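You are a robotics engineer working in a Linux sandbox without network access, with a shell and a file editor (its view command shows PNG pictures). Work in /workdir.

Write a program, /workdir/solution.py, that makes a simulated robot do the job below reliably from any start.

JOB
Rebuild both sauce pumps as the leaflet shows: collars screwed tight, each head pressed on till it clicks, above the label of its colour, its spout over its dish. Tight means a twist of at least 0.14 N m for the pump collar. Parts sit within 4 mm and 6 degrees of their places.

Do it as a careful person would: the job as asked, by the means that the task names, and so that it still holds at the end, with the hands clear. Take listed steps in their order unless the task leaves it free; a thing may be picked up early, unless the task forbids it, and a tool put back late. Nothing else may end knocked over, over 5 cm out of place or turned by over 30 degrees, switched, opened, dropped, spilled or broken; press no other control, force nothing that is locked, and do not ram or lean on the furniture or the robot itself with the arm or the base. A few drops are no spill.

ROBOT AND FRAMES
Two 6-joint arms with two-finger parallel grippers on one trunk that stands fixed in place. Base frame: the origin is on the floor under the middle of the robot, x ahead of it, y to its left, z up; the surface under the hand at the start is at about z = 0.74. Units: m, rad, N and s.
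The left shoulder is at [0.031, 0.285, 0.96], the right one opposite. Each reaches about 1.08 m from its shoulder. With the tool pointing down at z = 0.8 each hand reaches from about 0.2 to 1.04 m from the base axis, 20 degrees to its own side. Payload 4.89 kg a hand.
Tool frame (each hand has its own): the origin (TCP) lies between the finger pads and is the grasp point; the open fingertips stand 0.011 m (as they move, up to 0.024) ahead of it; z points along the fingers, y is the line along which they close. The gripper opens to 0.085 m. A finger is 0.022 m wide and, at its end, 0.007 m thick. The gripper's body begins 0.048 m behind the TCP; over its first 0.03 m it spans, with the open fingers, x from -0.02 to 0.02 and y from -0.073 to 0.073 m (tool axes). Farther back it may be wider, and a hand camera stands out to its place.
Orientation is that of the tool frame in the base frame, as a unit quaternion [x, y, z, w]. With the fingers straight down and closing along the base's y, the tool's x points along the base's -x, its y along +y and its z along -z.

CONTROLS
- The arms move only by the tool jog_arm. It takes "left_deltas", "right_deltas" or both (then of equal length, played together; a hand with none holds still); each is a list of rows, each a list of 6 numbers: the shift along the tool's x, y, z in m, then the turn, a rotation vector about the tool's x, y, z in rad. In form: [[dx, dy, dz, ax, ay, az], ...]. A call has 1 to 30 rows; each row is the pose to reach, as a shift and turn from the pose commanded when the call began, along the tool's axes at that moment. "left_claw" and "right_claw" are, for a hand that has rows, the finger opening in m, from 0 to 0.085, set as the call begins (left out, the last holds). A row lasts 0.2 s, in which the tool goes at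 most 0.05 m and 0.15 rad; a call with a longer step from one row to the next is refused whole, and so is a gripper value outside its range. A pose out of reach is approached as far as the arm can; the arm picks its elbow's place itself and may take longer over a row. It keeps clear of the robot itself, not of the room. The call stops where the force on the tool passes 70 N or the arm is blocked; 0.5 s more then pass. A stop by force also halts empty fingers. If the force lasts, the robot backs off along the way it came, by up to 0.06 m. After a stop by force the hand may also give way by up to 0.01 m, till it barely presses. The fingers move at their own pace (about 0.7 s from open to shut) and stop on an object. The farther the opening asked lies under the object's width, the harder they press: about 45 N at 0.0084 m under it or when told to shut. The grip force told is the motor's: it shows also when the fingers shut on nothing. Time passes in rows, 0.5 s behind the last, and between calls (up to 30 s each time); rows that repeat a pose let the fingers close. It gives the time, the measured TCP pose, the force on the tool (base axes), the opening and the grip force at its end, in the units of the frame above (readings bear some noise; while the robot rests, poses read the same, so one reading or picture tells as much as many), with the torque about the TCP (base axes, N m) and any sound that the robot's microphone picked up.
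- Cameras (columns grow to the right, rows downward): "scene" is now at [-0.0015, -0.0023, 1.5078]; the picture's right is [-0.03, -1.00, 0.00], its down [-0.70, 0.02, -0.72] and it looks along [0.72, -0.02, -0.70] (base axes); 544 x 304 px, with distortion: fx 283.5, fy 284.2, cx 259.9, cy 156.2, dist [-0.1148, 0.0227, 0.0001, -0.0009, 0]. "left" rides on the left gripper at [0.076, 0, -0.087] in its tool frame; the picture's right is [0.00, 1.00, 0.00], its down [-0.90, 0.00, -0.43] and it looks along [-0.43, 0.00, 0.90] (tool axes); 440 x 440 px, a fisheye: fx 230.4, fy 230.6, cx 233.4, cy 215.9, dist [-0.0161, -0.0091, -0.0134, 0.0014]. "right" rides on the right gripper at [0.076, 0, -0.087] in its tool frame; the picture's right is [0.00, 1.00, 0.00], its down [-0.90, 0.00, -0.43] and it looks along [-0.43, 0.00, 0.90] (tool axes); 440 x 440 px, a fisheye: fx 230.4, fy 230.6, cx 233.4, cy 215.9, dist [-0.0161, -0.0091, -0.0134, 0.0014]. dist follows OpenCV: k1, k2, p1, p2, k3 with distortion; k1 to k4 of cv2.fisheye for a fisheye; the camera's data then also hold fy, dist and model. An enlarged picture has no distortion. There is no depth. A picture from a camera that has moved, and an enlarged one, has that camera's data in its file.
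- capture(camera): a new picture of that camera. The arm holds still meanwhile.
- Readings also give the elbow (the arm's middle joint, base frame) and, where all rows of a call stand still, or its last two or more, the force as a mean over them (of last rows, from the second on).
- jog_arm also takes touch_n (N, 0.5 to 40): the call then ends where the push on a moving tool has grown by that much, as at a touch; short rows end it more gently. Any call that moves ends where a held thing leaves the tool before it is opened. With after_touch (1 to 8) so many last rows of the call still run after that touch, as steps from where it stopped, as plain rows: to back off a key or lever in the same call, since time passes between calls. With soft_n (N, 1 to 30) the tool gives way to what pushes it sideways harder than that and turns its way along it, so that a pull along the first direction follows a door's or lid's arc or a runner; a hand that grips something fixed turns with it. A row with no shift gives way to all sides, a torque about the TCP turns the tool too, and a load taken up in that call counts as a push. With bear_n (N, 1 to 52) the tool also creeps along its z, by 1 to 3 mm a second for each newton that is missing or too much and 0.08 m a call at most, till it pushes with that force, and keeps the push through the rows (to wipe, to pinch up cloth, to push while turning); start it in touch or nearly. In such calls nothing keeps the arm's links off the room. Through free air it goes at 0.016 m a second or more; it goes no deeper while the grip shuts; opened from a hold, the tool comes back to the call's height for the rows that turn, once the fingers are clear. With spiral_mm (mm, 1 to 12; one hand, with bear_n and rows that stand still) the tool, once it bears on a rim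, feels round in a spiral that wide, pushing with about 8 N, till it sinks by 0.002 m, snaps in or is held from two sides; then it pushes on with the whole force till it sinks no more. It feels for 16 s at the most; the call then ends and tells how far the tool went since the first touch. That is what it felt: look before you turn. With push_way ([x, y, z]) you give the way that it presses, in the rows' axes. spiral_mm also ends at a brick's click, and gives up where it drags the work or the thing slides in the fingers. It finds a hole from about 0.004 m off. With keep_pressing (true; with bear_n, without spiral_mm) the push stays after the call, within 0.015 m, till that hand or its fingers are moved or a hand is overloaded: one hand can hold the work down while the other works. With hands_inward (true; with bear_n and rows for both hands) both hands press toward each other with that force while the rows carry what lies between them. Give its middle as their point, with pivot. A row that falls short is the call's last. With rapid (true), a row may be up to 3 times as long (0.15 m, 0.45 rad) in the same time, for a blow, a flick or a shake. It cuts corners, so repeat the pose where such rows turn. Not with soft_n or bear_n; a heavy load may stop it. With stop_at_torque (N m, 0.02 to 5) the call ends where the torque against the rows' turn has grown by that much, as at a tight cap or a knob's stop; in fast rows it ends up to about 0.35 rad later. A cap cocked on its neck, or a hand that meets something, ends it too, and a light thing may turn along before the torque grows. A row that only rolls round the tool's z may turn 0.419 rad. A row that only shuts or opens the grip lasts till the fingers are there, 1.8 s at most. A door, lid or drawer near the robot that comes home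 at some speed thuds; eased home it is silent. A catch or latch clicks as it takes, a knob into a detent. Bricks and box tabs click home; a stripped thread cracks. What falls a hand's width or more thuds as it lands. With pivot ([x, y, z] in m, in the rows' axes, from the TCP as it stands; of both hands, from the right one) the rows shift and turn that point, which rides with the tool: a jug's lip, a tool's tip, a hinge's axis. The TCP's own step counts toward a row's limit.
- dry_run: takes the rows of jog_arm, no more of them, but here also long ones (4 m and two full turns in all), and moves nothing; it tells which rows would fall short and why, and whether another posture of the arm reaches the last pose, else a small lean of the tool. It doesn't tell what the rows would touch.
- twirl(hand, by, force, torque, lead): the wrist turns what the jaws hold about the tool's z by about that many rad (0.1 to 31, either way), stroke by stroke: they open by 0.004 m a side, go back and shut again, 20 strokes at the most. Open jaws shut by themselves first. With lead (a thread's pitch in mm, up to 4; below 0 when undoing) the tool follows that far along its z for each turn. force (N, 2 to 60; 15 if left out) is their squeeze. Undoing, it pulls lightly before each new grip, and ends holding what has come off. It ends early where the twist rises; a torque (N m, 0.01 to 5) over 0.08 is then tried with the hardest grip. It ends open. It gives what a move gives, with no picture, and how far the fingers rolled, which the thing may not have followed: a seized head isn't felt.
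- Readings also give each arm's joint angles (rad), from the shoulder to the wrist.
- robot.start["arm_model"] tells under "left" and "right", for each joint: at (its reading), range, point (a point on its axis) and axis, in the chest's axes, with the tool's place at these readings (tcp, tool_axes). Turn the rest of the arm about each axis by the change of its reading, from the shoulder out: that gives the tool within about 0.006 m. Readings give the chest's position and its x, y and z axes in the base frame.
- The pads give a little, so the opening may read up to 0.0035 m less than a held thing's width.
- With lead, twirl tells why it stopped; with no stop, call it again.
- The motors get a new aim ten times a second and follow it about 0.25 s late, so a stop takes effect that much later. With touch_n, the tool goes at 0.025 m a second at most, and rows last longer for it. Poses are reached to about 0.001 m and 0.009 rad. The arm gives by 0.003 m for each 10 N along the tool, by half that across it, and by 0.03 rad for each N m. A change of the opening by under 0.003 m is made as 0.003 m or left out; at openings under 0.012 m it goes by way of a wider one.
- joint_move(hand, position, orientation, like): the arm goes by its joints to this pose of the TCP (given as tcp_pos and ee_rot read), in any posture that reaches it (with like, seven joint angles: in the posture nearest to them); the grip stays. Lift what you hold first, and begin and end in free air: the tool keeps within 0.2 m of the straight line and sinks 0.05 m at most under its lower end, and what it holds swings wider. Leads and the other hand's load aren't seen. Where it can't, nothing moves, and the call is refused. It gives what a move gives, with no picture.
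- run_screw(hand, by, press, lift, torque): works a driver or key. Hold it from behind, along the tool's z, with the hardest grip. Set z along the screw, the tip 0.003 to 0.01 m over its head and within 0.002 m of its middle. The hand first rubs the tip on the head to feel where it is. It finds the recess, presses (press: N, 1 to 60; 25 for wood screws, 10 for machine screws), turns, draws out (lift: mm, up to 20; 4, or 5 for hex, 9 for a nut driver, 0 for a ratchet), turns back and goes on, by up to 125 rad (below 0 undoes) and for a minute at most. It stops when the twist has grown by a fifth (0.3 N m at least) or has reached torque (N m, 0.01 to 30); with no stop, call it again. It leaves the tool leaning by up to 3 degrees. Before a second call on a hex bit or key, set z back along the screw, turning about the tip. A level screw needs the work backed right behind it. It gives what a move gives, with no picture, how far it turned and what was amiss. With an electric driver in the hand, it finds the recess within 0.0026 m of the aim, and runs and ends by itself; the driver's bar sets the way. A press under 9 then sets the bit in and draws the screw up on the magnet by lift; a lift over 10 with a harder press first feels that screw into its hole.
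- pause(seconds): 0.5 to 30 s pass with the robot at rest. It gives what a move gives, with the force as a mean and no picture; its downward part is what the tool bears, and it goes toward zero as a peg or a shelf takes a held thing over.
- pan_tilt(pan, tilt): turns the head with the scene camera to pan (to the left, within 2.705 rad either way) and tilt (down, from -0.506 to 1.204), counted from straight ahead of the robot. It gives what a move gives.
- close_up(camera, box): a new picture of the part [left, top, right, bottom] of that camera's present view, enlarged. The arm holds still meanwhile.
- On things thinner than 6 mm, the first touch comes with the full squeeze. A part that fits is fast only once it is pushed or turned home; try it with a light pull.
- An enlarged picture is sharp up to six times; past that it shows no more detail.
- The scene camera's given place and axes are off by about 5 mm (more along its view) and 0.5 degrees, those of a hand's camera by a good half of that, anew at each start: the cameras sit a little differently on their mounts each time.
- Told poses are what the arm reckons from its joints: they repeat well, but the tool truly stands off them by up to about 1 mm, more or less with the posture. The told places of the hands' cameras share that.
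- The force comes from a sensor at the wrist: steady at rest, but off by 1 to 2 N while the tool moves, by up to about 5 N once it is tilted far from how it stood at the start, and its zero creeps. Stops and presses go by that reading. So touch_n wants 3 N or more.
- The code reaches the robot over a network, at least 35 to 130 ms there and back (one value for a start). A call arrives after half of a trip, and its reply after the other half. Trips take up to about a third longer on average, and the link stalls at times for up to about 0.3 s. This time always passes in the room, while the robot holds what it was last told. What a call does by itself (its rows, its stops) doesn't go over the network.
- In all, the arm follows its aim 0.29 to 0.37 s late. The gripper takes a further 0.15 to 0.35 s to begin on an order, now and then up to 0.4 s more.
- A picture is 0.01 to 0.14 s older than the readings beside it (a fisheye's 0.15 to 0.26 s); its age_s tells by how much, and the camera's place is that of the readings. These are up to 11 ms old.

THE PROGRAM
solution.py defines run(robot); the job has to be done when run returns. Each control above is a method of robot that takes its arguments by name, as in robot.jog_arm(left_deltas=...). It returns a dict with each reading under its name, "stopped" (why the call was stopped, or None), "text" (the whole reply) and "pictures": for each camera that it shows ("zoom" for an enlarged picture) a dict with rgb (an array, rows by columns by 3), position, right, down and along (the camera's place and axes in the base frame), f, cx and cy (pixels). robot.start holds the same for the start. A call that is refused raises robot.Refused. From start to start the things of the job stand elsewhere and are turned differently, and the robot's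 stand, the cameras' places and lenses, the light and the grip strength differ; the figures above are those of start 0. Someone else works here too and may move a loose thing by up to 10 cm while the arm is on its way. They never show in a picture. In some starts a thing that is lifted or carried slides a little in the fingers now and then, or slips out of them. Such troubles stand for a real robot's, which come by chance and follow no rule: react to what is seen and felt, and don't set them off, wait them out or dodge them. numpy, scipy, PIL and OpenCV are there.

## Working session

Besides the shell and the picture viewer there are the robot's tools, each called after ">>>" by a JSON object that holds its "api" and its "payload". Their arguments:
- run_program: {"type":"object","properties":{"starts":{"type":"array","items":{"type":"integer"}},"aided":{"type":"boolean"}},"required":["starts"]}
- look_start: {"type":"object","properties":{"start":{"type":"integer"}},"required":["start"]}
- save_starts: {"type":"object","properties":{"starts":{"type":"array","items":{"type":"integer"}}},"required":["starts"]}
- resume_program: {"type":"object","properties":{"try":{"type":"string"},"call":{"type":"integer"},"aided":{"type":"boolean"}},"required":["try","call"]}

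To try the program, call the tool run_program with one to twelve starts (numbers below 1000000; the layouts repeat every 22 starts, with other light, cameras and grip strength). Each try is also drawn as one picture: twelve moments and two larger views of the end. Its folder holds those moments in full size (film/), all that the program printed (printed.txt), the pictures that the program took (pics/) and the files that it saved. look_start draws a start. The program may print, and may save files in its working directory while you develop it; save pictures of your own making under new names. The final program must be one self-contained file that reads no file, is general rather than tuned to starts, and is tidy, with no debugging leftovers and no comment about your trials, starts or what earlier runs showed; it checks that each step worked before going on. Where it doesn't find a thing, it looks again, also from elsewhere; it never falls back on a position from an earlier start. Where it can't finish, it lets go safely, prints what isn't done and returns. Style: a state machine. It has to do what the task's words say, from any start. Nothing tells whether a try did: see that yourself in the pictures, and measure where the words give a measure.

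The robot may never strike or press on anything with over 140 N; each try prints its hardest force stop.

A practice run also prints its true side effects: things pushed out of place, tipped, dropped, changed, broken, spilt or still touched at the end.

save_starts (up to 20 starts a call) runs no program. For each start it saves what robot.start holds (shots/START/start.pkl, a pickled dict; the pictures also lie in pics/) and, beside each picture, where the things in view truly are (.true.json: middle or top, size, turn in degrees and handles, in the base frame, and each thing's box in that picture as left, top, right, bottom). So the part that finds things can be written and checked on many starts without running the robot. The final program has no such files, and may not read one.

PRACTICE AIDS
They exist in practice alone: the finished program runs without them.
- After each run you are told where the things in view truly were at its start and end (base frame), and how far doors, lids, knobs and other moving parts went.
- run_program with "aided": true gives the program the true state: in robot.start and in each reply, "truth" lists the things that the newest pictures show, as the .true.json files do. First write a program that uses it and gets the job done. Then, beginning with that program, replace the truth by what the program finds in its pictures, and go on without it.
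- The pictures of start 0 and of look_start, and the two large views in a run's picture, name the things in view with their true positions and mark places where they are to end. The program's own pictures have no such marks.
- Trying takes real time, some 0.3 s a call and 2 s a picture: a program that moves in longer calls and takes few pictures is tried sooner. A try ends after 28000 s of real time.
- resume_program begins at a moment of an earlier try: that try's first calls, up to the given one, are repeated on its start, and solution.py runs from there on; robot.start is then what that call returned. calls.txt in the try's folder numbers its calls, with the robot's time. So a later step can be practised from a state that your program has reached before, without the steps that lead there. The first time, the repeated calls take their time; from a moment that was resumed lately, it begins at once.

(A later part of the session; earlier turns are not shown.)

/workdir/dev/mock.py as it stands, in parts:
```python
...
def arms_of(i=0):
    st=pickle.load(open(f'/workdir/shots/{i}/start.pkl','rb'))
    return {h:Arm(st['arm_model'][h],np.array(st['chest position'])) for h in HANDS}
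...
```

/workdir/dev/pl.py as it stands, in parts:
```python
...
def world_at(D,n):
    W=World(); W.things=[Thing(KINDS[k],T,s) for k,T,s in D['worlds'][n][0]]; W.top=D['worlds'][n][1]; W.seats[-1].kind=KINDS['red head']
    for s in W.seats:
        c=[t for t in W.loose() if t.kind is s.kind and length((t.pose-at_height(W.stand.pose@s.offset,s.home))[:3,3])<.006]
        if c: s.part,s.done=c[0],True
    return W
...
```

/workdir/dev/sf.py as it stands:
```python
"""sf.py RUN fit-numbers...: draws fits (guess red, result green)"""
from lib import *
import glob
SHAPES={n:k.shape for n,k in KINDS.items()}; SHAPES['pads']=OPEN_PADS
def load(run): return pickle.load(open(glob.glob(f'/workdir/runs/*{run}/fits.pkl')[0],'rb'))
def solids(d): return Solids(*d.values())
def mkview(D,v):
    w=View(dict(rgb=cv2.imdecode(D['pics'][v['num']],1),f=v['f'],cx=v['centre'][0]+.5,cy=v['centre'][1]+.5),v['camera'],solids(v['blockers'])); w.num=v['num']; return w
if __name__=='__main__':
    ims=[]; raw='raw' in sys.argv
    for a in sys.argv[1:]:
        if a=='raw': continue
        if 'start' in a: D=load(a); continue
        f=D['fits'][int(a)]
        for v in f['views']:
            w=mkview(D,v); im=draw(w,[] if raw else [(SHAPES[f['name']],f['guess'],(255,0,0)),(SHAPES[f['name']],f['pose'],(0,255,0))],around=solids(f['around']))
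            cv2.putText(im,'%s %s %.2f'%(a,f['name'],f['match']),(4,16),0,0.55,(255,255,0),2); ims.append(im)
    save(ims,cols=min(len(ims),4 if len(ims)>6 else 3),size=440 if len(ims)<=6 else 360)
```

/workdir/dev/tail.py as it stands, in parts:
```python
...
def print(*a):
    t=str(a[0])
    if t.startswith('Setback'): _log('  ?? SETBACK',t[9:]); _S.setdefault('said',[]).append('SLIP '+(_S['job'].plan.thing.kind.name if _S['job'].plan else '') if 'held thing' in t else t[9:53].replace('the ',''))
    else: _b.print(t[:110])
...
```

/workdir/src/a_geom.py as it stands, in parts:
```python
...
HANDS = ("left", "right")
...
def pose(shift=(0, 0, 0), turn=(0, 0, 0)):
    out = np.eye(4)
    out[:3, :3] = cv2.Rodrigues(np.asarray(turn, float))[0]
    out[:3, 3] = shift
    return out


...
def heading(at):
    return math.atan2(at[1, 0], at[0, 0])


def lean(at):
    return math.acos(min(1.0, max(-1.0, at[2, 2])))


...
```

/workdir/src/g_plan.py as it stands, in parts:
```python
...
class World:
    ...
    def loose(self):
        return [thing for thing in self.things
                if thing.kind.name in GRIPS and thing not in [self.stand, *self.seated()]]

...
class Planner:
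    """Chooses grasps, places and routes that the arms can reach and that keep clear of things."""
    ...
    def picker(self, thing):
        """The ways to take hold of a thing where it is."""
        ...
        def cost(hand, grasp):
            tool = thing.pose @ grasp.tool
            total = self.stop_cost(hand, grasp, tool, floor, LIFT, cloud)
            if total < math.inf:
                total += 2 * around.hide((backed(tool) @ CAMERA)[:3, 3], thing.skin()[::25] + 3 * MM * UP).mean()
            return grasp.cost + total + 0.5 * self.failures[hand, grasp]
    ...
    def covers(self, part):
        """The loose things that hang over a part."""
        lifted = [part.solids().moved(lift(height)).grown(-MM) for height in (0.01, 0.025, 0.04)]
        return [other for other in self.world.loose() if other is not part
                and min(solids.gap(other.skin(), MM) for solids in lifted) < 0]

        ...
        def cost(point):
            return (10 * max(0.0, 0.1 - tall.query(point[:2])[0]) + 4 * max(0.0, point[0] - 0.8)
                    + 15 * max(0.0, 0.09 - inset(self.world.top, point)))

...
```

```bash
cd /workdir && sed -n 308,350p src/g_plan.py
```

```text
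    def to_seat(self, part, picker, seat, bound=math.inf):
        """Take a part straight to a seat. One that gets fastened has to stand first, so that it is held true."""
        if not self.world.is_open(seat, part) or seat.fastens() and lean(part.pose) > 0.25:
            return None
        goals = [self.world.stand.pose @ seat.offset @ turn for turn in headings(part.kind.period)]
        under_spout = seat.step == DISH_STEP and any("head" in other.kind.name for other in self.world.seated())
        steepest = 0.9 if under_spout else 0.4 if seat.step in (DISH_STEP, COLLAR_STEP) else 0.55
        return self.carry(part, picker, goals, seat, steepest, bound)

    def spots(self, part, keep_clear, border=0.08):
        """Free places on the table, the roomiest, nearest and most central first, and clear of its edge if possible."""
        grid = np.array([(x, y) for x in np.arange(0.56, 0.95, 0.015) for y in np.arange(-0.62, 0.62, 0.015)])
        room = cKDTree(np.concatenate([self.world.cloud(part), *keep_clear])[:, :2]).query(grid)[0]
        inside = np.array([inset(self.world.top, point) for point in grid])
        cost = (np.maximum(0.075 - room, 0) * 25 + np.maximum(border - inside, 0) * 15 + np.abs(grid[:, 1]) * 1.5
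                + np.maximum(grid[:, 0] - 0.72, 0) * 4 + length(grid - part.centre()[:2]))
        chosen = []
        for index in np.argsort(cost):
            is_free = room[index] > 0.036 and inside[index] > 0.035
            if is_free and all(length(grid[index] - spot) > 0.06 for spot in chosen):
                chosen.append(grid[index])
        return chosen

    def to_table(self, part, picker, keep_clear=(), seats=(), may_lie=True):
        """Stand a part on the table, from where it can go to one of the seats; else lay it where it can be stood up."""
        cloud = np.concatenate([self.world.cloud(part), *keep_clear])
        if is_upside_down(part.pose):
            return self.turn_over(part, picker, cloud, self.spots(part, keep_clear, 0.13)[:8])
        standing = headings(ROUND)
        lying = pose((*-part.centre()[:2], -part.solids().bottom())) @ part.pose
        lying = [turn_z(math.pi + angle - math.atan2(lying[1, 2], lying[0, 2])) @ lying
                 for angle in (0, 0.5, -0.5, 1, -1)]
        spots = [spot for spot in self.spots(part, keep_clear, 0.08 if is_upright(part.pose) else 0.12)
                 if length(spot - part.pose[:2, 3]) > 0.04 or not is_upright(part.pose)][:14 if may_lie else 4]
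        for rests in [standing] + [lying] * (may_lie and not is_upright(part.pose)):
            for spot in spots:
                goals = [goal for goal in (pose((*spot, TABLE)) @ rest for rest in rests)
                         if part.shape.solids.moved(goal).gap(cloud, 0.012) >= 0.012
                         and inset(self.world.top, place(goal, part.kind.centre)) > 0.03]
                plan = self.carry(part, picker, goals)
                if plan and (not seats or self.leads_on(plan, seats)):
                    return plan
        return None
```

```bash
cd /workdir && grep -v "^  *fit\|^fit" runs/028_start21/log.txt | awk '/APPROACH.*piston/{p=1} p' | grep -v "^      #" | cut -c1-200 | head -150
```

```text
APPROACH 492s (real 531) piston left pitch 0 at [628 -99 740] -> piston of the left pump [885 219 835] cost 0.15
GRIP 497s (real 535) 
CARRY 504s (real 540) 
AIM 513s (real 552) 
INSERT 514s (real 554) 
RELEASE 518s (real 558) 
INSPECT 521s (real 561) 
CHOOSE 521s (real 561) 
APPROACH 521s (real 562) piston left pitch 0 at [605 315 740] -> piston of the right pump [866 109 835] cost 0.28
GRIP 524s (real 564) 
CARRY 530s (real 568) 
AIM 538s (real 580) 
INSERT 539s (real 582) 
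RELEASE 543s (real 589) 
INSPECT 546s (real 591) 
CHOOSE 546s (real 592) 
APPROACH 546s (real 593) collar left pitch 0 at [682 -38 740] -> collar of the left pump [885 219 878] cost 0.28
GRIP 551s (real 597) 
CARRY 557s (real 601) 
AIM 569s (real 622) 
INSERT 570s (real 625) 
RELEASE 574s (real 631) 
INSPECT 577s (real 634) 
CHOOSE 577s (real 635) 
APPROACH 577s (real 635) collar left pitch 0 at [886 219 879] -> collar of the left pump [886 219 879] cost 0.59
GRIP 579s (real 637) 
TIGHTEN 582s (real 639) 
INSPECT 648s (real 759) 
CHOOSE 648s (real 759) 
MAKE_ROOM 648s (real 759) 
  !! TROUBLE Trouble('there is no way to fit the collar of the right pump')
  ?? SETBACK there is no way to fit the collar of the right pump.
RECOVER 648s (real 759) 
SURVEY 648s (real 759) 
  found: red head [974 -261 757] 0.60 FALSE | true: valve ball [885 219 775] tilt 47; valve ball [868 109 775] tilt 131
CHOOSE 684s (real 807) 
MAKE_ROOM 684s (real 807) 
SURVEY 716s (real 826) 
  found: red head [975 -260 757] 0.61 FALSE | true: valve ball [885 219 775] tilt 47; valve ball [868 109 775] tilt 131
CHOOSE 749s (real 877) 
MAKE_ROOM 749s (real 877) 
SURVEY 779s (real 899) 
  found: red head [974 -261 757] 0.59 FALSE | true: valve ball [885 219 775] tilt 47; valve ball [868 109 775] tilt 131
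CHOOSE 813s (real 952) 
MAKE_ROOM 813s (real 952) 
SURVEY 843s (real 973) 
  found: red head [974 -261 757] 0.60 FALSE | true: valve ball [885 219 775] tilt 47; valve ball [868 109 775] tilt 131
CHOOSE 879s (real 1028) 
MAKE_ROOM 879s (real 1028) 
SURVEY 910s (real 1050) 
  found: red head [974 -261 757] 0.59 FALSE | true: valve ball [885 219 775] tilt 47; valve ball [868 109 775] tilt 131
CHOOSE 944s (real 1106) 
MAKE_ROOM 944s (real 1106) 
SURVEY 975s (real 1126) 
  found: red head [975 -262 756] 0.60 FALSE | true: valve ball [885 219 775] tilt 47; valve ball [868 109 775] tilt 131
CHOOSE 1009s (real 1176) 
MAKE_ROOM 1009s (real 1176) 
SURVEY 1038s (real 1195) 
  found: red head [974 -261 758] 0.60 FALSE | true: valve ball [885 219 775] tilt 47; valve ball [868 109 775] tilt 131
CHOOSE 1071s (real 1247) 
MAKE_ROOM 1071s (real 1247) 
SURVEY 1101s (real 1267) 
  found: red head [974 -262 757] 0.60 FALSE | true: valve ball [885 219 775] tilt 47; valve ball [868 109 775] tilt 131
CHOOSE 1133s (real 1324) 
MAKE_ROOM 1133s (real 1324) 
SURVEY 1165s (real 1345) 
  found: red head [973 -262 758] 0.58 FALSE | true: valve ball [885 219 775] tilt 47; valve ball [868 109 775] tilt 131
CHOOSE 1201s (real 1403) 
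MAKE_ROOM 1201s (real 1403) 
SURVEY 1234s (real 1426) 
  found: red head [974 -261 757] 0.60 FALSE | true: valve ball [885 219 775] tilt 47; valve ball [868 109 775] tilt 131
CHOOSE 1267s (real 1481) 
MAKE_ROOM 1267s (real 1481) 
SURVEY 1298s (real 1501) 
  found: red head [974 -261 757] 0.59 FALSE | true: valve ball [885 219 775] tilt 47; valve ball [868 109 775] tilt 131
CHOOSE 1333s (real 1555) 
APPROACH 1333s (real 1556) cream head left pitch -20 at [1005 607 740] -> None [710 -5 740] cost 0.61
GRIP 1355s (real 1570) 
CARRY 1362s (real 1575) 
AIM 1362s (real 1575) 
INSERT 1376s (real 1595) 
RELEASE 1378s (real 1597) 
INSPECT 1381s (real 1599) 
CHOOSE 1381s (real 1600) 
APPROACH 1381s (real 1600) collar left pitch -20 at [1012 513 740] -> collar of the right pump [866 109 878] cost 1.04
GRIP 1396s (real 1611) 
CARRY 1403s (real 1617) 
AIM 1418s (real 1642) 
INSERT 1420s (real 1645) 
RELEASE 1423s (real 1651) 
INSPECT 1426s (real 1654) 
CHOOSE 1426s (real 1655) 
APPROACH 1426s (real 1655) collar left pitch 0 at [867 109 879] -> collar of the right pump [867 109 879] cost 0.68
GRIP 1428s (real 1657) 
TIGHTEN 1431s (real 1659) 
INSPECT 1498s (real 1793) 
CHOOSE 1498s (real 1794) 
APPROACH 1498s (real 1794) cream head left pitch 0 at [708 -6 742] -> cream head of the left pump [885 219 918] cost 0.32
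GRIP 1505s (real 1799) 
CARRY 1512s (real 1804) 
AIM 1523s (real 1820) 
AIM 1524s (real 1824) 
INSERT 1526s (real 1829) 
PRESS 1528s (real 1837) 
RELEASE 1539s (real 1876) 
INSPECT 1542s (real 1880) 
CHOOSE 1544s (real 1883) 
APPROACH 1544s (real 1886) red head right pitch 74 at [928 -249 752] -> None [750 -31 751] cost 2.23
GRIP 1558s (real 1895) 
CARRY 1564s (real 1899) 
AIM 1564s (real 1899) 
INSERT 1572s (real 1907) 
RELEASE 1575s (real 1910) 
SURVEY 1577s (real 1912) 
  found: red head [713 -3 757] 0.58 FALSE | true: valve ball [885 219 775] tilt 47; valve ball [866 109 775] tilt 108
CHOOSE 1612s (real 1961) 
APPROACH 1612s (real 1961) red head left pitch -20 at [751 -31 752] -> None [710 -5 740] cost 0.75
GRIP 1644s (real 1979) 
CARRY 1651s (real 1984) 
AIM 1651s (real 1984) 
INSERT 1657s (real 1991) 
RELEASE 1659s (real 1994) 
INSPECT 1662s (real 1996) 
CHOOSE 1662s (real 1996) 
APPROACH 1662s (real 1997) red head left pitch -10 at [712 -7 739] -> red head of the right pump [866 109 918] cost 0.39
GRIP 1669s (real 2002) 
CARRY 1675s (real 2006) 
AIM 1684s (real 2019) 
INSERT 1685s (real 2024) 
PRESS 1688s (real 2032) 
RELEASE 1697s (real 2071) 
INSPECT 1701s (real 2076) 
CHOOSE 1704s (real 2080) 
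FINISH 1704s (real 2080) 
```

```bash
cd /workdir && sed -n 1,330p src/i_job.py
```

```text
# ---------------------------------------------------------------------------------------------
# The job
# ---------------------------------------------------------------------------------------------

State = enum.Enum("State", "CALIBRATE SURVEY CHOOSE READ_LABELS MAKE_ROOM APPROACH GRIP SLIDE CARRY AIM INSERT "
                           "RELEASE INSPECT TIGHTEN TURN PRESS RECOVER FINISH DONE")

GOOD_MATCH = 0.225
HOVER = 0.012
PINCH = 10 * MM
COLLAR_TORQUE = 0.22
THREAD_PITCH_MM = 3.0
PRESS_FORCES = (20.0, 32.0, 42.0, 50.0, 56.0)
ARM_GIVE = 0.5 * MM
MOST_TROUBLES = 14
MOST_MOVES = 14
NUDGES = np.array([(1.5, 0), (-3, 0), (4.5, 0), (-6, 0), (3, 1.5), (0, -3)]) * MM
MOUTHS = {"stand": (0.0, 0.13), "lid": (10.8 * MM, 0.085), "barrel": (122 * MM, 0.04), "piston": (89.3 * MM, 0.05)}
LABEL = oblong((-36, 36), (-11, 11), 0, 8)[:, :3]


class Job:
    """The state machine. Each state is a method that does one step and names the next state."""

    def __init__(self, robot):
        self.robot = robot
        self.hands = {name: Hand(robot, name) for name in HANDS}
        self.world = World()
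        self.planner = Planner(self.world, {name: hand.arm for name, hand in self.hands.items()})
        self.plan, self.taken, self.fastening, self.sights = None, None, None, []
        self.calibrated, self.labels_read, self.slipped = False, False, False
        self.rounds, self.troubles, self.moves, self.tries = 0, 0, 0, Counter()

    def run(self):
        state = State.CALIBRATE
        while state is not State.DONE:
            try:
                state = getattr(self, state.name.lower())()
            except (Trouble, self.robot.Refused) as trouble:
                self.setback(trouble)
                state = State.DONE if state is State.FINISH or self.troubles > 2 * MOST_TROUBLES else State.RECOVER
        missing = [str(seat) for seat in self.world.seats if not seat.done]
        print("Not done: " + ", ".join(missing) if missing else "Both pumps are rebuilt.")

    # Helpers

    def setback(self, reason):
        """Note a step that has to be done again, with another grasp."""
        print(f"Setback: {reason}.")
        self.troubles += 1
        if self.plan:
            self.planner.failures[self.plan.hand, self.taken or self.plan.grasp] += 1
        return State.CHOOSE

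    @property
    def hand(self):
        return self.hands[self.plan.hand]

    def again(self, state, limit, reason):
        """Repeat a state, unless that has been done too often for the present plan."""
        self.tries[state] += 1
        if self.tries[state] > limit:
            raise Trouble(reason)
        return state

    def cloud(self):
        return self.world.cloud(*[self.plan.thing] if self.taken else [])

    def route(self, hand, goal):
        way = hand.name, hand.tool, goal, hand.body(), self.cloud()
        carrying = self.taken and hand is self.hand and distance(hand.tool, goal) > 0.1
        corners = carrying and self.planner.low_route(*way) or self.planner.route(*way)
        if corners is None:
            raise Trouble(f"the {hand.name} hand has no free way")
        hand.move(*corners)

    def park(self, hand):
        if not hand.is_at(park_pose(hand)):
            self.route(hand, park_pose(hand))

    def travel(self, hand, goal):
        for other in self.hands.values():
            if other is not hand:
                self.park(other)
        self.route(hand, goal)

    def sweep(self, stop):
        """Bring both hands to one of the survey's stops and tell the points that they look at."""
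        stops = {hand: survey_stops(hand, self.rounds)[stop] for hand in self.hands.values()}
        stopped = jog({hand: hand.path([tool], 0.07, 0.25) for hand, (_, tool) in stops.items()}, rapid=True)["stopped"]
        if stopped:
            raise Trouble(f"the arms were stopped: {stopped}")
        return [(hand, target) for hand, (target, _) in stops.items()]

    def look_from(self, eye, target, points, hands):
        """A picture from a given place, by the first of the hands that gets there."""
        for hand in hands:
            tool = self.planner.viewpoint(hand, eye, target)
            if tool is not None:
                self.travel(hand, tool)
                return hand.look(points)
        return None

    def look_round(self, stand):
        """Views from above of what may lie on, beside or behind the stand."""
        views = []
        for dx, dy in ((0.15, 0.1), (0.15, -0.1), (-0.05, -0.15), (-0.05, 0.15)):
            target = np.array([*stand.centre()[:2] + (dx, dy), TABLE])
            hands = sorted(self.hands.values(), key=lambda hand: length(hand.arm.base - target))
            area = place(pose(target), circle(170, 0, 8)[:, :3])
            views.append(self.look_from(target + 0.4 * UP, target - (dx / 2, dy / 2, 0), area, hands))
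        return [view for view in views if view]

    def find_again(self, thing, rise=0.0, fallen=False, elsewhere=()):
        """Fit a thing from where the hand is. One that has fallen, does not show well or has its spout to be
        checked is looked at from other places too."""
        hand, skin, others = self.hand, thing.skin(), self.world.others(thing)
        play, rise = 4 * MM, max(rise / 2, 1.5 * MM)

        def best_fit(views, play, rise):
            guesses = [Thing(thing.kind, at, None) for at in (thing.pose, *elsewhere)]
            fits = [locate(guess, views, others, play, rise, fallen) for guess in guesses]
            return max(fits, key=lambda fit: fit.score)

        near = skin[length(skin - hand.tool[:3, 3]) < 0.16]
        views = [hand.look(near if len(near) else skin)]
        fit = best_fit(views, play, rise)
        towards = unit((hand.arm.base - thing.centre()) * (1, 1, 0))
        on_rod = "head" in thing.kind.name and thing.pose[2, 3] > TABLE + RIM
        for bearing in (0.8, -0.8):
            if fit.match < GOOD_MATCH or (fallen or on_rod) and len(views) < 2:
                eye = thing.centre() + place(turn_z(bearing), towards) * 0.08 + UP * (0.2 + thing.kind.radius)
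                view = self.look_from(eye, thing.centre(), skin, [hand])
                if view:
                    views.append(view)
                    fit = best_fit(views, 1.5 * play, 2 * rise)
                    if fit.match < GOOD_MATCH:
                        fit = best_fit([view], 1.5 * play, 2 * rise)
        if fit.match < GOOD_MATCH:
            self.world.doubt(thing)
            raise Trouble(f"the {thing.kind.name} is not where it was")
        return fit.pose

    def take_grasp(self, grasp):
        self.plan = self.plan._replace(grasp=grasp)
        self.hand.load = self.plan.thing.shape.solids.moved(inverse(grasp.tool))

    def held_pose(self):
        return self.hand.tool @ inverse(self.plan.grasp.tool)

    def grips(self):
        return self.hand.squeeze > 6.0 and abs(self.hand.width - self.plan.grasp.width) < 5 * MM

    def is_threaded(self):
        """Whether the part in the hand is down on its rod, where it may cling to the pump."""
        seat, held = self.plan.seat, self.held_pose()
        return (seat and seat.fastens() and length((held - self.plan.goal)[:2, 3]) < 0.01
                and held[2, 3] < min(seat.height + 0.02, seat.entry - 4 * MM))

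    def check_grip(self):
        if not self.grips():
            raise Trouble(f"the {self.plan.thing.kind.name} is not in the fingers")

    def let_go(self):
        reply = self.hand.set_opening(self.plan.grasp.opening)
        self.hand.load, self.taken = NOTHING, None
        return reply

    def hover(self):
        """The tool pose that holds the part just above its goal."""
        plan = self.plan
        entry = plan.seat.entry if plan.seat else plan.goal[2, 3] + 0.01
        return at_height(plan.goal, entry + HOVER) @ plan.grasp.tool

    def guide(self):
        """The thing that shows the way into the seat, the pose of its mouth, and how much of it to look at."""
        seat = self.plan.seat
        thing = seat.guide.part if seat.guide else self.world.stand
        height, span = MOUTHS[thing.kind.name]
        return thing, thing.pose @ (lift(height) if seat.guide else seat.offset), span

    def sight_pose(self):
        """A pose near the hover from which the camera sees much of the guide, past the part in the hand."""
        hand, (thing, mouth, span) = self.hand, self.guide()
        points = place(thing.pose, thing.shape.edges[:, :3])
        points = points[length(points - mouth[:3, 3]) < span] + MM * UP
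        fixed = solids_of(self.world.others(self.plan.thing), mouth[:3, 3], span).grown(-MM)
        hover, cloud, options = self.hover(), self.cloud(), []
        for x, y, z in itertools.product((-0.06, -0.03, 0, 0.03, 0.06), (-0.06, -0.03, 0, 0.03, 0.06), (0.01, 0.04)):
            tool = pose((x, y, z)) @ hover
            camera = tool @ hand.mount
            shown = ~(fixed + (hand.fingers() + hand.load).moved(tool).grown(2 * MM)).hide(camera[:3, 3], points)
            shown &= unit(local(camera, points))[:, 2] > 0.75
            used = sum(length(view.eye - camera[:3, 3]) < 0.035 for view in self.sights)
            options.append((2 * length((x, y, z)) + used - shown.mean(), tool, points[shown]))
        for _, tool, shown in sorted(options, key=lambda option: option[0]):
            if len(shown) and self.planner.is_clear(hand.name, [tool], hand.body(), cloud, 8 * MM):
                return tool, shown
        raise Trouble(f"there is no view of the {thing.kind.name}")

    def measure_grasp(self, view):
        """Fit the part in the fingers, as last known or else slid and swung between them; False if it does not show."""
        hand, grasp, kind = self.hand, copy.copy(self.plan.grasp), self.plan.thing.kind
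        pivot = hand.tool @ lift(fingertips(grasp.width) - 8 * MM)
        spin = 0.008 if kind.period == ROUND or kind.name == "lid" else 0.04
        best = None
        for start, play, swing, gain in ((grasp, 0.7 * MM, 0.004, 0.0), (self.taken, 2.5 * MM, 0.05, 0.08),
                                         (self.taken, 6 * MM, 0.2, 0.2)):
            fit = fit_kind(kind, hand.tool @ inverse(start.tool), [view], (play, 0.3 * MM, play, 0.006, swing, spin),
                           pivot, NOTHING, max(3 * MM, 2.5 * play))
            if fit.match >= (best.match + gain if best else GOOD_MATCH):
                best = fit
        if best:
            grasp.tool = inverse(best.pose) @ hand.tool
            self.take_grasp(grasp)
        return best is not None

    def measure_guide(self):
        """Fit the guide to the sights taken and set the goal over its mouth; False if it does not show."""
        thing, mouth, span = self.guide()
        around = solids_of(self.world.others(thing, self.plan.thing), mouth[:3, 3], span)
        sway = 0.03 if thing.kind.name == "piston" else 0.003
        spin = 0.0 if thing.kind.period == ROUND else 0.03
        guess = turned_about(mouth[:3, 3], between(thing.pose[:3, 2], UP)) @ thing.pose
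        guess = at_height(guess, self.plan.seat.guide.height if self.plan.seat.guide else TABLE)
        fit = Fit(thing.shape, guess, self.sights, (2.5 * MM, 2.5 * MM, 0.7 * MM, sway, sway, spin), mouth, around)
        if fit.match < GOOD_MATCH:
            return False
        if thing is self.world.stand:
            self.world.move_stand(fit.pose)
        thing.pose = fit.pose
        plan, mouth = self.plan, self.guide()[1]
        keyed = thing if plan.thing.kind.name == "barrel" else self.world.stand
        period = plan.thing.kind.period
        twist = wrap(heading(keyed.pose) - heading(plan.goal), period) if period else 0.0
        self.plan = plan._replace(goal=pose((*mouth[:2, 3], plan.seat.height)) @ turn_z(heading(plan.goal) + twist))
        return True

    # States

    def calibrate(self):
        """Find each camera's true place on its hand from the edges of the open fingers."""
        views = {hand: [] for hand in self.hands.values()}
        for stop in (1, 0):
            for hand, _ in self.sweep(stop):
                if hand.width < WIDE_OPEN - MM:
                    hand.set_opening(WIDE_OPEN)
                for side in (1, -1):
                    pad = place(hand.tool, PAD_EDGES[:, :3] * (1, side, 1))
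                    views[hand].append(View(hand.picture(pad, 0.015), hand.mount))
        self.rounds += 1
        shifts = 3 * MM, 3 * MM, 4 * MM
        for hand in views:
            rough = Fit(OPEN_PADS, np.eye(4), views[hand], (*shifts, 0.005, 0.005, 0.005), hand.mount, reach=10 * MM)
            fine = Fit(OPEN_PADS, rough.pose, views[hand], (*shifts, 0.015, 0.015, 0.015), reach=1.5 * MM)
            if fine.match < GOOD_MATCH:
                raise Trouble(f"the {hand.name} camera does not show its fingers well")
            hand.mount = inverse(fine.pose) @ hand.mount
        self.calibrated, self.rounds = True, 0
        return State.SURVEY

    def survey(self):
        """Look over the whole table: find all that is not in its seat, and see that the dishes are still in theirs."""
        world = self.world
        for hand in self.hands.values() if world.things else ():
            self.park(hand)
        views = [hand.look(target[None], 0.185) for stop in range(8) for hand, target in self.sweep(stop)]
        self.rounds += 1
        views += self.look_round(world.stand) if world.fallen else []
        search = Search(views, (0.5, -0.78), (1.3, 0.78))
        world.top = search.table_top()
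        known = []
        if world.seated():
            fit = locate(world.stand, views, world.things, 3 * MM)
            found = [fit] if fit.match >= GOOD_MATCH else search.find(KINDS["stand"], [], 1, world)
            if not found:
                raise Trouble("the stand is not to be seen")
            world.move_stand(found[0].pose)
            known = [world.stand, *world.seated()]
        known = search.complete(known, world)
        if not any(thing.kind.name == "stand" for thing in known):
            raise Trouble("the stand is not to be seen")
        world.things = known
        for seat in (seat for seat in world.seats if seat.step == DISH_STEP and seat.done):
            fit = locate(seat.part, views, known, 3 * MM)
            seat.part.pose = fit.pose
            if fit.match < GOOD_MATCH or not world.sits_in(seat.part, seat):
                self.setback(f"the {seat} has been knocked out of its ring")
                others = world.others(seat.part)
                seat.part, seat.done = None, False
                world.fallen.add(seat.kind)
                world.things = search.complete(others, world)
        for seat, part in itertools.product(world.waiting(), world.loose()):
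            if part.kind is seat.kind and (seat.fastens() or seat.step == DISH_STEP) and world.sits_in(part, seat):
                seat.part, seat.done = part, not seat.fastens()
        return State.CHOOSE

    def choose(self):
        """Decide on the next move, in the order of the leaflet."""
        world, planner = self.world, self.planner
        waiting = world.waiting()
        if not waiting or self.troubles > MOST_TROUBLES:
            return State.FINISH
        loose = [seat for seat in waiting if seat.part]
        if not planner.works_at(world.stand.pose) and not world.seated():
            self.plan = planner.stand_move()
        elif not self.labels_read:
            return State.READ_LABELS
        else:
            self.plan = planner.fastening(loose[0]) if loose else planner.next_move(waiting)
        self.moves += 1
        if self.moves > MOST_MOVES:
            self.setback(f"the {waiting[0]} comes no nearer to its place")
        self.fastening, self.slipped = self.plan.thing if self.plan and loose else None, False
        self.tries.clear()
        return State.APPROACH if self.plan else State.MAKE_ROOM

    def make_room(self):
        """No grasp will do. If two searches agree on a part's place, pull the stand away from it or push it clear."""
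        world, waiting = self.world, self.world.waiting()
        parts = [part for part in world.loose() if any(part.kind is seat.kind for seat in waiting)]
        for part in (part for part in parts if world.trust(part) < 0):
            if world.stand.solids().gap(part.skin(), 0.12) < 0.12:
                self.plan = self.planner.stand_move(part)
            if self.plan:
                return State.APPROACH
            stroke = self.planner.shove(part)
            if stroke:
                hand = self.hands[stroke.hand]
                hand.set_opening(0.0)
```

```bash
cd /workdir && sed -n 330,345p src/i_job.py; grep -v "^  *fit\|^fit" runs/028_start21/log.txt | awk '/^MAKE_ROOM/{p=1} /^SURVEY/{p=0} p' | cut -c1-200 | head -70; for r in 43 65; do echo == $r; grep -v "^  *fit\|^fit" runs/028_start$r/log.txt | awk '/^MAKE_ROOM/{p=1} /^SURVEY/{p=0} p' | cut -c1-200 | head -20; grep "APPROACH" runs/028_start$r/log.txt | grep "collar\|head"; done
```

```text
                hand.set_opening(0.0)
                self.travel(hand, backed(stroke.start))
                hand.feel(stroke.start, stroke.end)
                hand.move(backed(hand.tool))
                return State.SURVEY
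        world.doubt(*parts)
        world.fallen.update(seat.kind for seat in waiting)
        raise Trouble(f"there is no way to fit the {waiting[0]}")

    def read_labels(self):
        """Look at the stand's front and give the red head to the pump with the red label."""
        stand = self.world.stand
        labels = {side: place(stand.pose @ pose(np.array([56 * side, -31, 75]) * MM) @ turn_x(QUARTER), LABEL)
                  for side in (1, -1)}
        hands = sorted(self.hands.values(), key=lambda hand: length(hand.arm.base - stand.centre()))
        for eye in place(stand.pose, [(x, y, 0.34) for y in (-0.16, -0.12, -0.09) for x in (0, 0.06, -0.06)]):
MAKE_ROOM 648s (real 759) 
  !! TROUBLE Trouble('there is no way to fit the collar of the right pump')
  ?? SETBACK there is no way to fit the collar of the right pump.
RECOVER 648s (real 759) 
MAKE_ROOM 684s (real 807) 
      #356 703s jog_a l n1 {'left_claw': 0.0} [776.7 371.9 1041.2] F [0.5 1.1 0.3] T [-0.14 0.07 0.00] w0.0/38  
      #357 706s jog_a l n13  [1031.5 481.1 821.9] F [-1.4 1.0 2.1] T [-0.28 0.05 -0.20] w0.0/38  
      #358 714s jog_a l n20 {'touch_n': 6.0} [936.9 503.7 795.2] F [-0.9 0.7 1.1] T [-0.19 -0.02 -0.13] w0.0/38  
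      #359 716s jog_a l n4  [900.1 483.1 821.9] F [-2.0 1.6 1.4] T [-0.28 -0.07 -0.28] w0.0/38  
MAKE_ROOM 749s (real 877) 
      #392 766s jog_a l n1 {'left_claw': 0.0} [778.0 371.4 1040.5] F [0.2 1.2 0.2] T [-0.15 0.03 0.00] w0.0/38  
      #393 769s jog_a l n13  [1029.4 480.7 821.2] F [-1.1 1.5 1.6] T [-0.29 0.02 -0.22] w0.0/38  
      #394 777s jog_a l n21 {'touch_n': 6.0} [936.2 503.1 796.0] F [-1.4 1.2 2.0] T [-0.27 0.03 -0.21] w0.0/37  
      #395 779s jog_a l n4  [899.7 481.7 822.7] F [-0.9 0.5 1.3] T [-0.19 0.01 -0.11] w0.0/38  
MAKE_ROOM 813s (real 952) 
      #428 830s jog_a l n1 {'left_claw': 0.0} [777.6 371.5 1041.2] F [0.1 1.4 0.3] T [-0.16 0.03 0.00] w0.0/38  
      #429 834s jog_a l n13  [1029.9 480.8 821.8] F [-1.2 0.6 1.3] T [-0.20 -0.02 -0.14] w0.0/39  
      #430 842s jog_a l n21 {'touch_n': 6.0} [935.7 503.5 795.2] F [-0.6 1.4 1.4] T [-0.25 0.03 -0.18] w0.0/38  
      #431 843s jog_a l n4  [899.6 481.9 821.5] F [-0.6 1.6 1.7] T [-0.29 0.08 -0.19] w0.0/38  
MAKE_ROOM 879s (real 1028) 
      #464 896s jog_a l n1 {'left_claw': 0.0} [776.2 371.9 1042.2] F [0.5 1.0 0.3] T [-0.11 0.08 0.00] w0.0/39  
      #465 900s jog_a l n13  [1030.7 481.4 822.8] F [-1.1 0.7 1.7] T [-0.22 0.02 -0.14] w0.0/38  
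      #466 908s jog_a l n21 {'touch_n': 6.0} [936.0 503.6 794.5] F [-1.1 1.3 0.5] T [-0.18 -0.10 -0.21] w0.0/39  
      #467 910s jog_a l n4  [899.4 483.0 821.4] F [-0.1 1.2 1.4] T [-0.24 0.07 -0.12] w0.0/38  
MAKE_ROOM 944s (real 1106) 
      #500 961s jog_a l n1 {'left_claw': 0.0} [776.1 371.5 1042.4] F [0.3 0.7 0.1] T [-0.07 0.05 0.00] w0.0/38  
      #501 965s jog_a l n13  [1028.4 483.2 821.5] F [-1.2 1.2 1.4] T [-0.23 -0.01 -0.19] w0.0/38  
      #502 974s jog_a l n20 {'touch_n': 6.0} [935.8 502.9 795.4] F [-0.2 0.7 1.6] T [-0.21 0.10 -0.08] w0.0/38  
      #503 975s jog_a l n4  [900.1 481.5 822.3] F [-0.7 1.5 1.2] T [-0.24 0.01 -0.19] w0.0/38  
MAKE_ROOM 1009s (real 1176) 
      #536 1025s jog_a l n1 {'left_claw': 0.0} [777.6 371.7 1040.1] F [0.8 1.5 0.7] T [-0.17 0.13 -0.02] w0.0/38  
      #537 1028s jog_a l n13  [1028.6 481.0 822.0] F [-1.1 1.7 1.7] T [-0.30 0.03 -0.23] w0.0/38  
      #538 1036s jog_a l n21 {'touch_n': 6.0} [935.4 503.0 795.1] F [-0.3 0.8 1.4] T [-0.21 0.07 -0.09] w0.0/38  
      #539 1038s jog_a l n4  [899.5 482.1 821.9] F [-1.3 0.9 1.1] T [-0.19 -0.04 -0.16] w0.0/38  
MAKE_ROOM 1071s (real 1247) 
      #572 1088s jog_a l n1 {'left_claw': 0.0} [777.0 372.0 1041.5] F [0.9 1.3 0.6] T [-0.16 0.14 -0.02] w0.0/38  
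      #573 1091s jog_a l n13  [1029.1 482.2 823.3] F [-1.0 1.1 1.4] T [-0.24 0.00 -0.18] w0.0/38  
      #574 1099s jog_a l n20 {'touch_n': 6.0} [935.0 502.5 796.5] F [0.0 1.0 1.2] T [-0.23 0.09 -0.10] w0.0/38  
      #575 1101s jog_a l n4  [898.1 481.4 822.6] F [-0.8 1.2 1.2] T [-0.24 0.00 -0.18] w0.0/39  
MAKE_ROOM 1133s (real 1324) 
      #608 1152s jog_a l n1 {'left_claw': 0.0} [778.6 371.1 1041.5] F [0.8 1.2 0.3] T [-0.14 0.13 -0.02] w0.0/38  
      #609 1156s jog_a l n13  [1029.5 482.5 823.5] F [-0.9 1.4 1.2] T [-0.25 -0.01 -0.17] w0.0/38  
      #610 1164s jog_a l n21 {'touch_n': 6.0} [935.3 503.4 795.4] F [-0.6 1.2 1.0] T [-0.23 0.01 -0.16] w0.0/38  
      #611 1165s jog_a l n4  [899.2 482.4 822.2] F [-0.4 1.3 1.5] T [-0.27 0.07 -0.16] w0.0/38  
MAKE_ROOM 1201s (real 1403) 
      #644 1220s jog_a l n1 {'left_claw': 0.0} [776.5 372.3 1041.2] F [0.1 1.4 0.5] T [-0.17 0.04 0.01] w0.0/39  
      #645 1224s jog_a l n13  [1029.6 483.5 822.4] F [-1.3 1.1 1.1] T [-0.23 -0.04 -0.19] w0.0/38  
      #646 1232s jog_a l n20 {'touch_n': 6.0} [935.6 504.4 794.6] F [-0.7 2.0 1.2] T [-0.30 0.01 -0.24] w0.0/38  
      #647 1234s jog_a l n4  [899.2 482.7 821.7] F [-0.9 1.2 0.5] T [-0.20 -0.08 -0.16] w0.0/38  
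MAKE_ROOM 1267s (real 1481) 
      #680 1286s jog_a l n1 {'left_claw': 0.0} [776.1 371.4 1041.5] F [0.0 1.7 0.4] T [-0.22 0.01 0.01] w0.0/38  
      #681 1289s jog_a l n13  [1030.0 482.6 822.5] F [-1.3 1.0 1.1] T [-0.22 -0.05 -0.17] w0.0/39  
      #682 1297s jog_a l n20 {'touch_n': 6.0} [935.4 503.3 795.0] F [-0.7 0.8 0.8] T [-0.16 -0.03 -0.12] w0.0/38  
      #683 1298s jog_a l n4  [899.0 482.0 821.5] F [-1.5 1.6 0.7] T [-0.24 -0.10 -0.26] w0.0/38  
== 43
MAKE_ROOM 638s (real 754) 
  !! TROUBLE Trouble('there is no way to fit the collar of the right pump')
  ?? SETBACK there is no way to fit the collar of the right pump.
RECOVER 638s (real 754) 
MAKE_ROOM 672s (real 803) 
      #322 691s jog_a l n1 {'left_claw': 0.0} [784.0 370.6 1037.0] F [-0.9 0.1 -0.1] T [-0.02 -0.13 0.02] w0.0/31  
      #323 694s jog_a l n13  [1029.2 480.6 822.4] F [-0.8 -1.4 3.5] T [-0.12 0.28 0.13] w0.0/31  
      #324 703s jog_a l n21 {'touch_n': 6.0} [934.6 502.6 794.6] F [-0.3 -1.2 3.4] T [-0.14 0.28 0.12] w0.0/31  
      #325 704s jog_a l n4  [898.2 482.5 821.6] F [-0.6 -1.1 3.5] T [-0.13 0.29 0.06] w0.0/32  
APPROACH 522s (real 565) collar left pitch 0 at [681 -37 740] -> collar of the left pump [892 219 878] cost 0.29
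APPROACH 554s (real 603) collar left pitch 0 at [893 219 878] -> collar of the left pump [893 219 878] cost 0.69
APPROACH 738s (real 874) cream head left pitch -20 at [1002 608 741] -> None [710 -5 740] cost 0.62
APPROACH 786s (real 919) collar left pitch -20 at [1011 514 739] -> collar of the right pump [874 108 879] cost 1.05
APPROACH 831s (real 972) collar left pitch 0 at [873 110 878] -> collar of the right pump [873 110 878] cost 0.79
APPROACH 916s (real 1130) cream head left pitch 0 at [710 -5 741] -> cream head of the left pump [892 219 918] cost 0.40
APPROACH 960s (real 1212) red head right pitch 60 at [928 -248 750] -> None [710 -5 740] cost 3.24
APPROACH 972s (real 1222) red head right pitch 74 at [928 -250 750] -> None [750 -31 751] cost 2.25
APPROACH 1030s (real 1296) red head left pitch -20 at [751 -33 751] -> None [710 -5 740] cost 0.74
APPROACH 1084s (real 1338) red head left pitch -10 at [711 -6 739] -> red head of the right pump [874 108 918] cost 0.44
== 65
MAKE_ROOM 654s (real 797) 
  !! TROUBLE Trouble('there is no way to fit the collar of the right pump')
  ?? SETBACK there is no way to fit the collar of the right pump.
RECOVER 654s (real 797) 
APPROACH 538s (real 606) collar left pitch 0 at [682 -37 738] -> collar of the left pump [902 248 877] cost 0.26
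APPROACH 571s (real 648) collar left pitch 0 at [900 247 878] -> collar of the left pump [900 247 878] cost 0.64
APPROACH 691s (real 848) cream head left pitch -20 at [1003 608 740] -> None [710 10 740] cost 0.67
APPROACH 739s (real 890) collar left pitch -10 at [1012 514 739] -> collar of the right pump [884 136 877] cost 1.02
APPROACH 781s (real 941) collar left pitch 0 at [883 138 877] -> collar of the right pump [883 138 877] cost 0.81
APPROACH 863s (real 1090) cream head left pitch -10 at [711 9 741] -> cream head of the left pump [902 247 916] cost 0.42
APPROACH 902s (real 1158) red head right pitch 74 at [927 -248 751] -> None [750 -31 751] cost 2.21
APPROACH 967s (real 1234) red head left pitch -20 at [752 -32 750] -> None [710 -5 740] cost 0.74
APPROACH 1018s (real 1272) red head left pitch -10 at [710 -6 739] -> red head of the right pump [884 137 916] cost 0.45
```

```bash
cd /workdir && cat dev/pl.py; ls shots/21 shots/21/pics 2>/dev/null; python3 - <<'E'
import json,glob
for f in glob.glob('shots/21/pics/*scene*.true.json'):
    d=json.load(open(f))
    for t in (d if isinstance(d,list) else d.get('things',d)):
        print(t)
E
```

```text
"""pl.py RUN survey#: rebuild the world of a survey"""
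from sf import *
from mock import arms_of,PARK,carried
def world_at(D,n):
    W=World(); W.things=[Thing(KINDS[k],T,s) for k,T,s in D['worlds'][n][0]]; W.top=D['worlds'][n][1]; W.seats[-1].kind=KINDS['red head']
    for s in W.seats:
        c=[t for t in W.loose() if t.kind is s.kind and length((t.pose-at_height(W.stand.pose@s.offset,s.home))[:3,3])<.006]
        if c: s.part,s.done=c[0],True
    return W
if __name__=='__main__':
    D=load(sys.argv[1]); W=world_at(D,int(sys.argv[2])); P=Planner(W,arms_of())
    op=[s for s in W.seats if not s.done]; op=[s for s in op if s.step==op[0].step]
    for t in W.loose():
        if any(s.kind is t.kind for s in op):
            pk=P.picker(t); ok=[(pk.cost(h,g),h,g) for g in pk.grasps for h in HANDS if pk.cost(h,g)<math.inf]
            print(t.kind.name,(t.centre()*1000).round(),t.pose[:3,2],len(ok),sorted({(h[0],round(math.degrees(g.pitch))) for c,h,g in ok}))
    t0=time.time(); p=P.next_move(op); print(p and (p.thing.kind.name,p.hand,math.degrees(p.grasp.pitch),p.seat and str(p.seat),p.goal[:3,3],lean(p.goal),p.cost),time.time()-t0)
```

```bash
cd /workdir/dev && cat > why21.py <<'E'
from pl import *
D=load(sys.argv[1])
print(len(D['worlds']))
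for n in map(int,sys.argv[2:]):
    W=world_at(D,n); P=Planner(W,arms_of())
    print('survey',n,[(t.kind.name,(t.pose[:3,3]*1000).round().tolist(),round(math.degrees(lean(t.pose))),round(math.degrees(heading(t.pose)))) for t in W.loose() if t.pose[1,3]>.4])
    for t in W.loose():
        if t.pose[1,3]>.4:
            pk=P.picker(t); ok=[(pk.cost(h,g),h,g) for g in pk.grasps for h in HANDS if pk.cost(h,g)<math.inf]
            print('  ',t.kind.name,'covered by',[o.kind.name for o in P.covers(t)],len(ok),sorted({(h[0],round(math.degrees(g.pitch))) for c,h,g in ok}), min([c for c,h,g in ok],default=None))
E
OMP_NUM_THREADS=1 timeout 500 python3 why21.py 028_start21 2 3 4 5 12 13
```

```text
15
survey 2 [('barrel', [739.0, 491.0, 748.0], 0, 42), ('cream head', [1004.0, 608.0, 741.0], 2, 11), ('collar', [1012.0, 514.0, 741.0], 0, 0)]
   barrel covered by [] 2297 [('l', -60), ('l', -50), ('l', -40), ('l', -30), ('l', -20), ('l', -10), ('l', 0), ('l', 10), ('l', 20), ('l', 30), ('l', 40), ('l', 50), ('l', 60)] 0.002582997941887346
   cream head covered by ['collar'] 545 [('l', -50), ('l', -40), ('l', -30), ('l', -20), ('l', -10), ('l', 10), ('l', 20), ('l', 30), ('l', 40), ('l', 50), ('l', 60)] 0.6171381000341444
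   collar covered by ['cream head'] 41 [('l', -40), ('l', -30), ('l', -20), ('l', -10), ('l', 10), ('l', 20), ('l', 30), ('l', 40)] 1.4479307873486154
survey 3 [('cream head', [1005.0, 608.0, 741.0], 1, 10), ('collar', [1012.0, 514.0, 740.0], 0, 0)]
   cream head covered by ['collar'] 650 [('l', -50), ('l', -40), ('l', -30), ('l', -20), ('l', 20), ('l', 30), ('l', 40), ('l', 50), ('l', 60)] 0.5929982994293405
   collar covered by ['cream head'] 50 [('l', -40), ('l', -30), ('l', -20), ('l', -10), ('l', 10), ('l', 20), ('l', 30), ('l', 40), ('l', 50)] 1.5394752224081696
survey 4 [('cream head', [1003.0, 608.0, 741.0], 2, 10), ('collar', [1012.0, 513.0, 741.0], 0, 0)]
   cream head covered by ['collar'] 697 [('l', -50), ('l', -40), ('l', -30), ('l', -20), ('l', -10), ('l', 10), ('l', 20), ('l', 30), ('l', 40), ('l', 50), ('l', 60)] 0.563089806132926
   collar covered by ['cream head'] 49 [('l', -40), ('l', -30), ('l', -20), ('l', -10), ('l', 10), ('l', 20), ('l', 30), ('l', 40), ('l', 50)] 1.5476491190004347
survey 5 [('cream head', [1004.0, 607.0, 741.0], 2, 9), ('collar', [1012.0, 513.0, 741.0], 0, 0)]
   cream head covered by ['collar'] 709 [('l', -50), ('l', -40), ('l', -30), ('l', -20), ('l', -10), ('l', 10), ('l', 20), ('l', 30), ('l', 40), ('l', 50), ('l', 60)] 0.6045130672249679
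   collar covered by ['cream head'] 50 [('l', -40), ('l', -30), ('l', -20), ('l', -10), ('l', 10), ('l', 20), ('l', 30), ('l', 40), ('l', 50)] 1.5693697093645933
survey 12 [('cream head', [1004.0, 608.0, 740.0], 2, 2), ('collar', [1011.0, 513.0, 740.0], 0, 0)]
   cream head covered by ['collar'] 752 [('l', -50), ('l', -40), ('l', -30), ('l', -20), ('l', -10), ('l', 10), ('l', 20), ('l', 30), ('l', 40), ('l', 50), ('l', 60)] 0.6027662727948649
   collar covered by ['cream head'] 43 [('l', -40), ('l', -30), ('l', -20), ('l', -10), ('l', 10), ('l', 20), ('l', 30), ('l', 40), ('l', 50)] 1.7077004821164485
survey 13 [('cream head', [1005.0, 607.0, 740.0], 2, 8), ('collar', [1012.0, 513.0, 740.0], 0, 0)]
   cream head covered by [] 686 [('l', -50), ('l', -40), ('l', -30), ('l', -20), ('l', -10), ('l', 10), ('l', 20), ('l', 30), ('l', 40), ('l', 50), ('l', 60)] 0.6077104669637767
   collar covered by ['cream head'] 50 [('l', -40), ('l', -30), ('l', -20), ('l', -10), ('l', 10), ('l', 20), ('l', 30), ('l', 40), ('l', 50)] 1.5772362076967998
```

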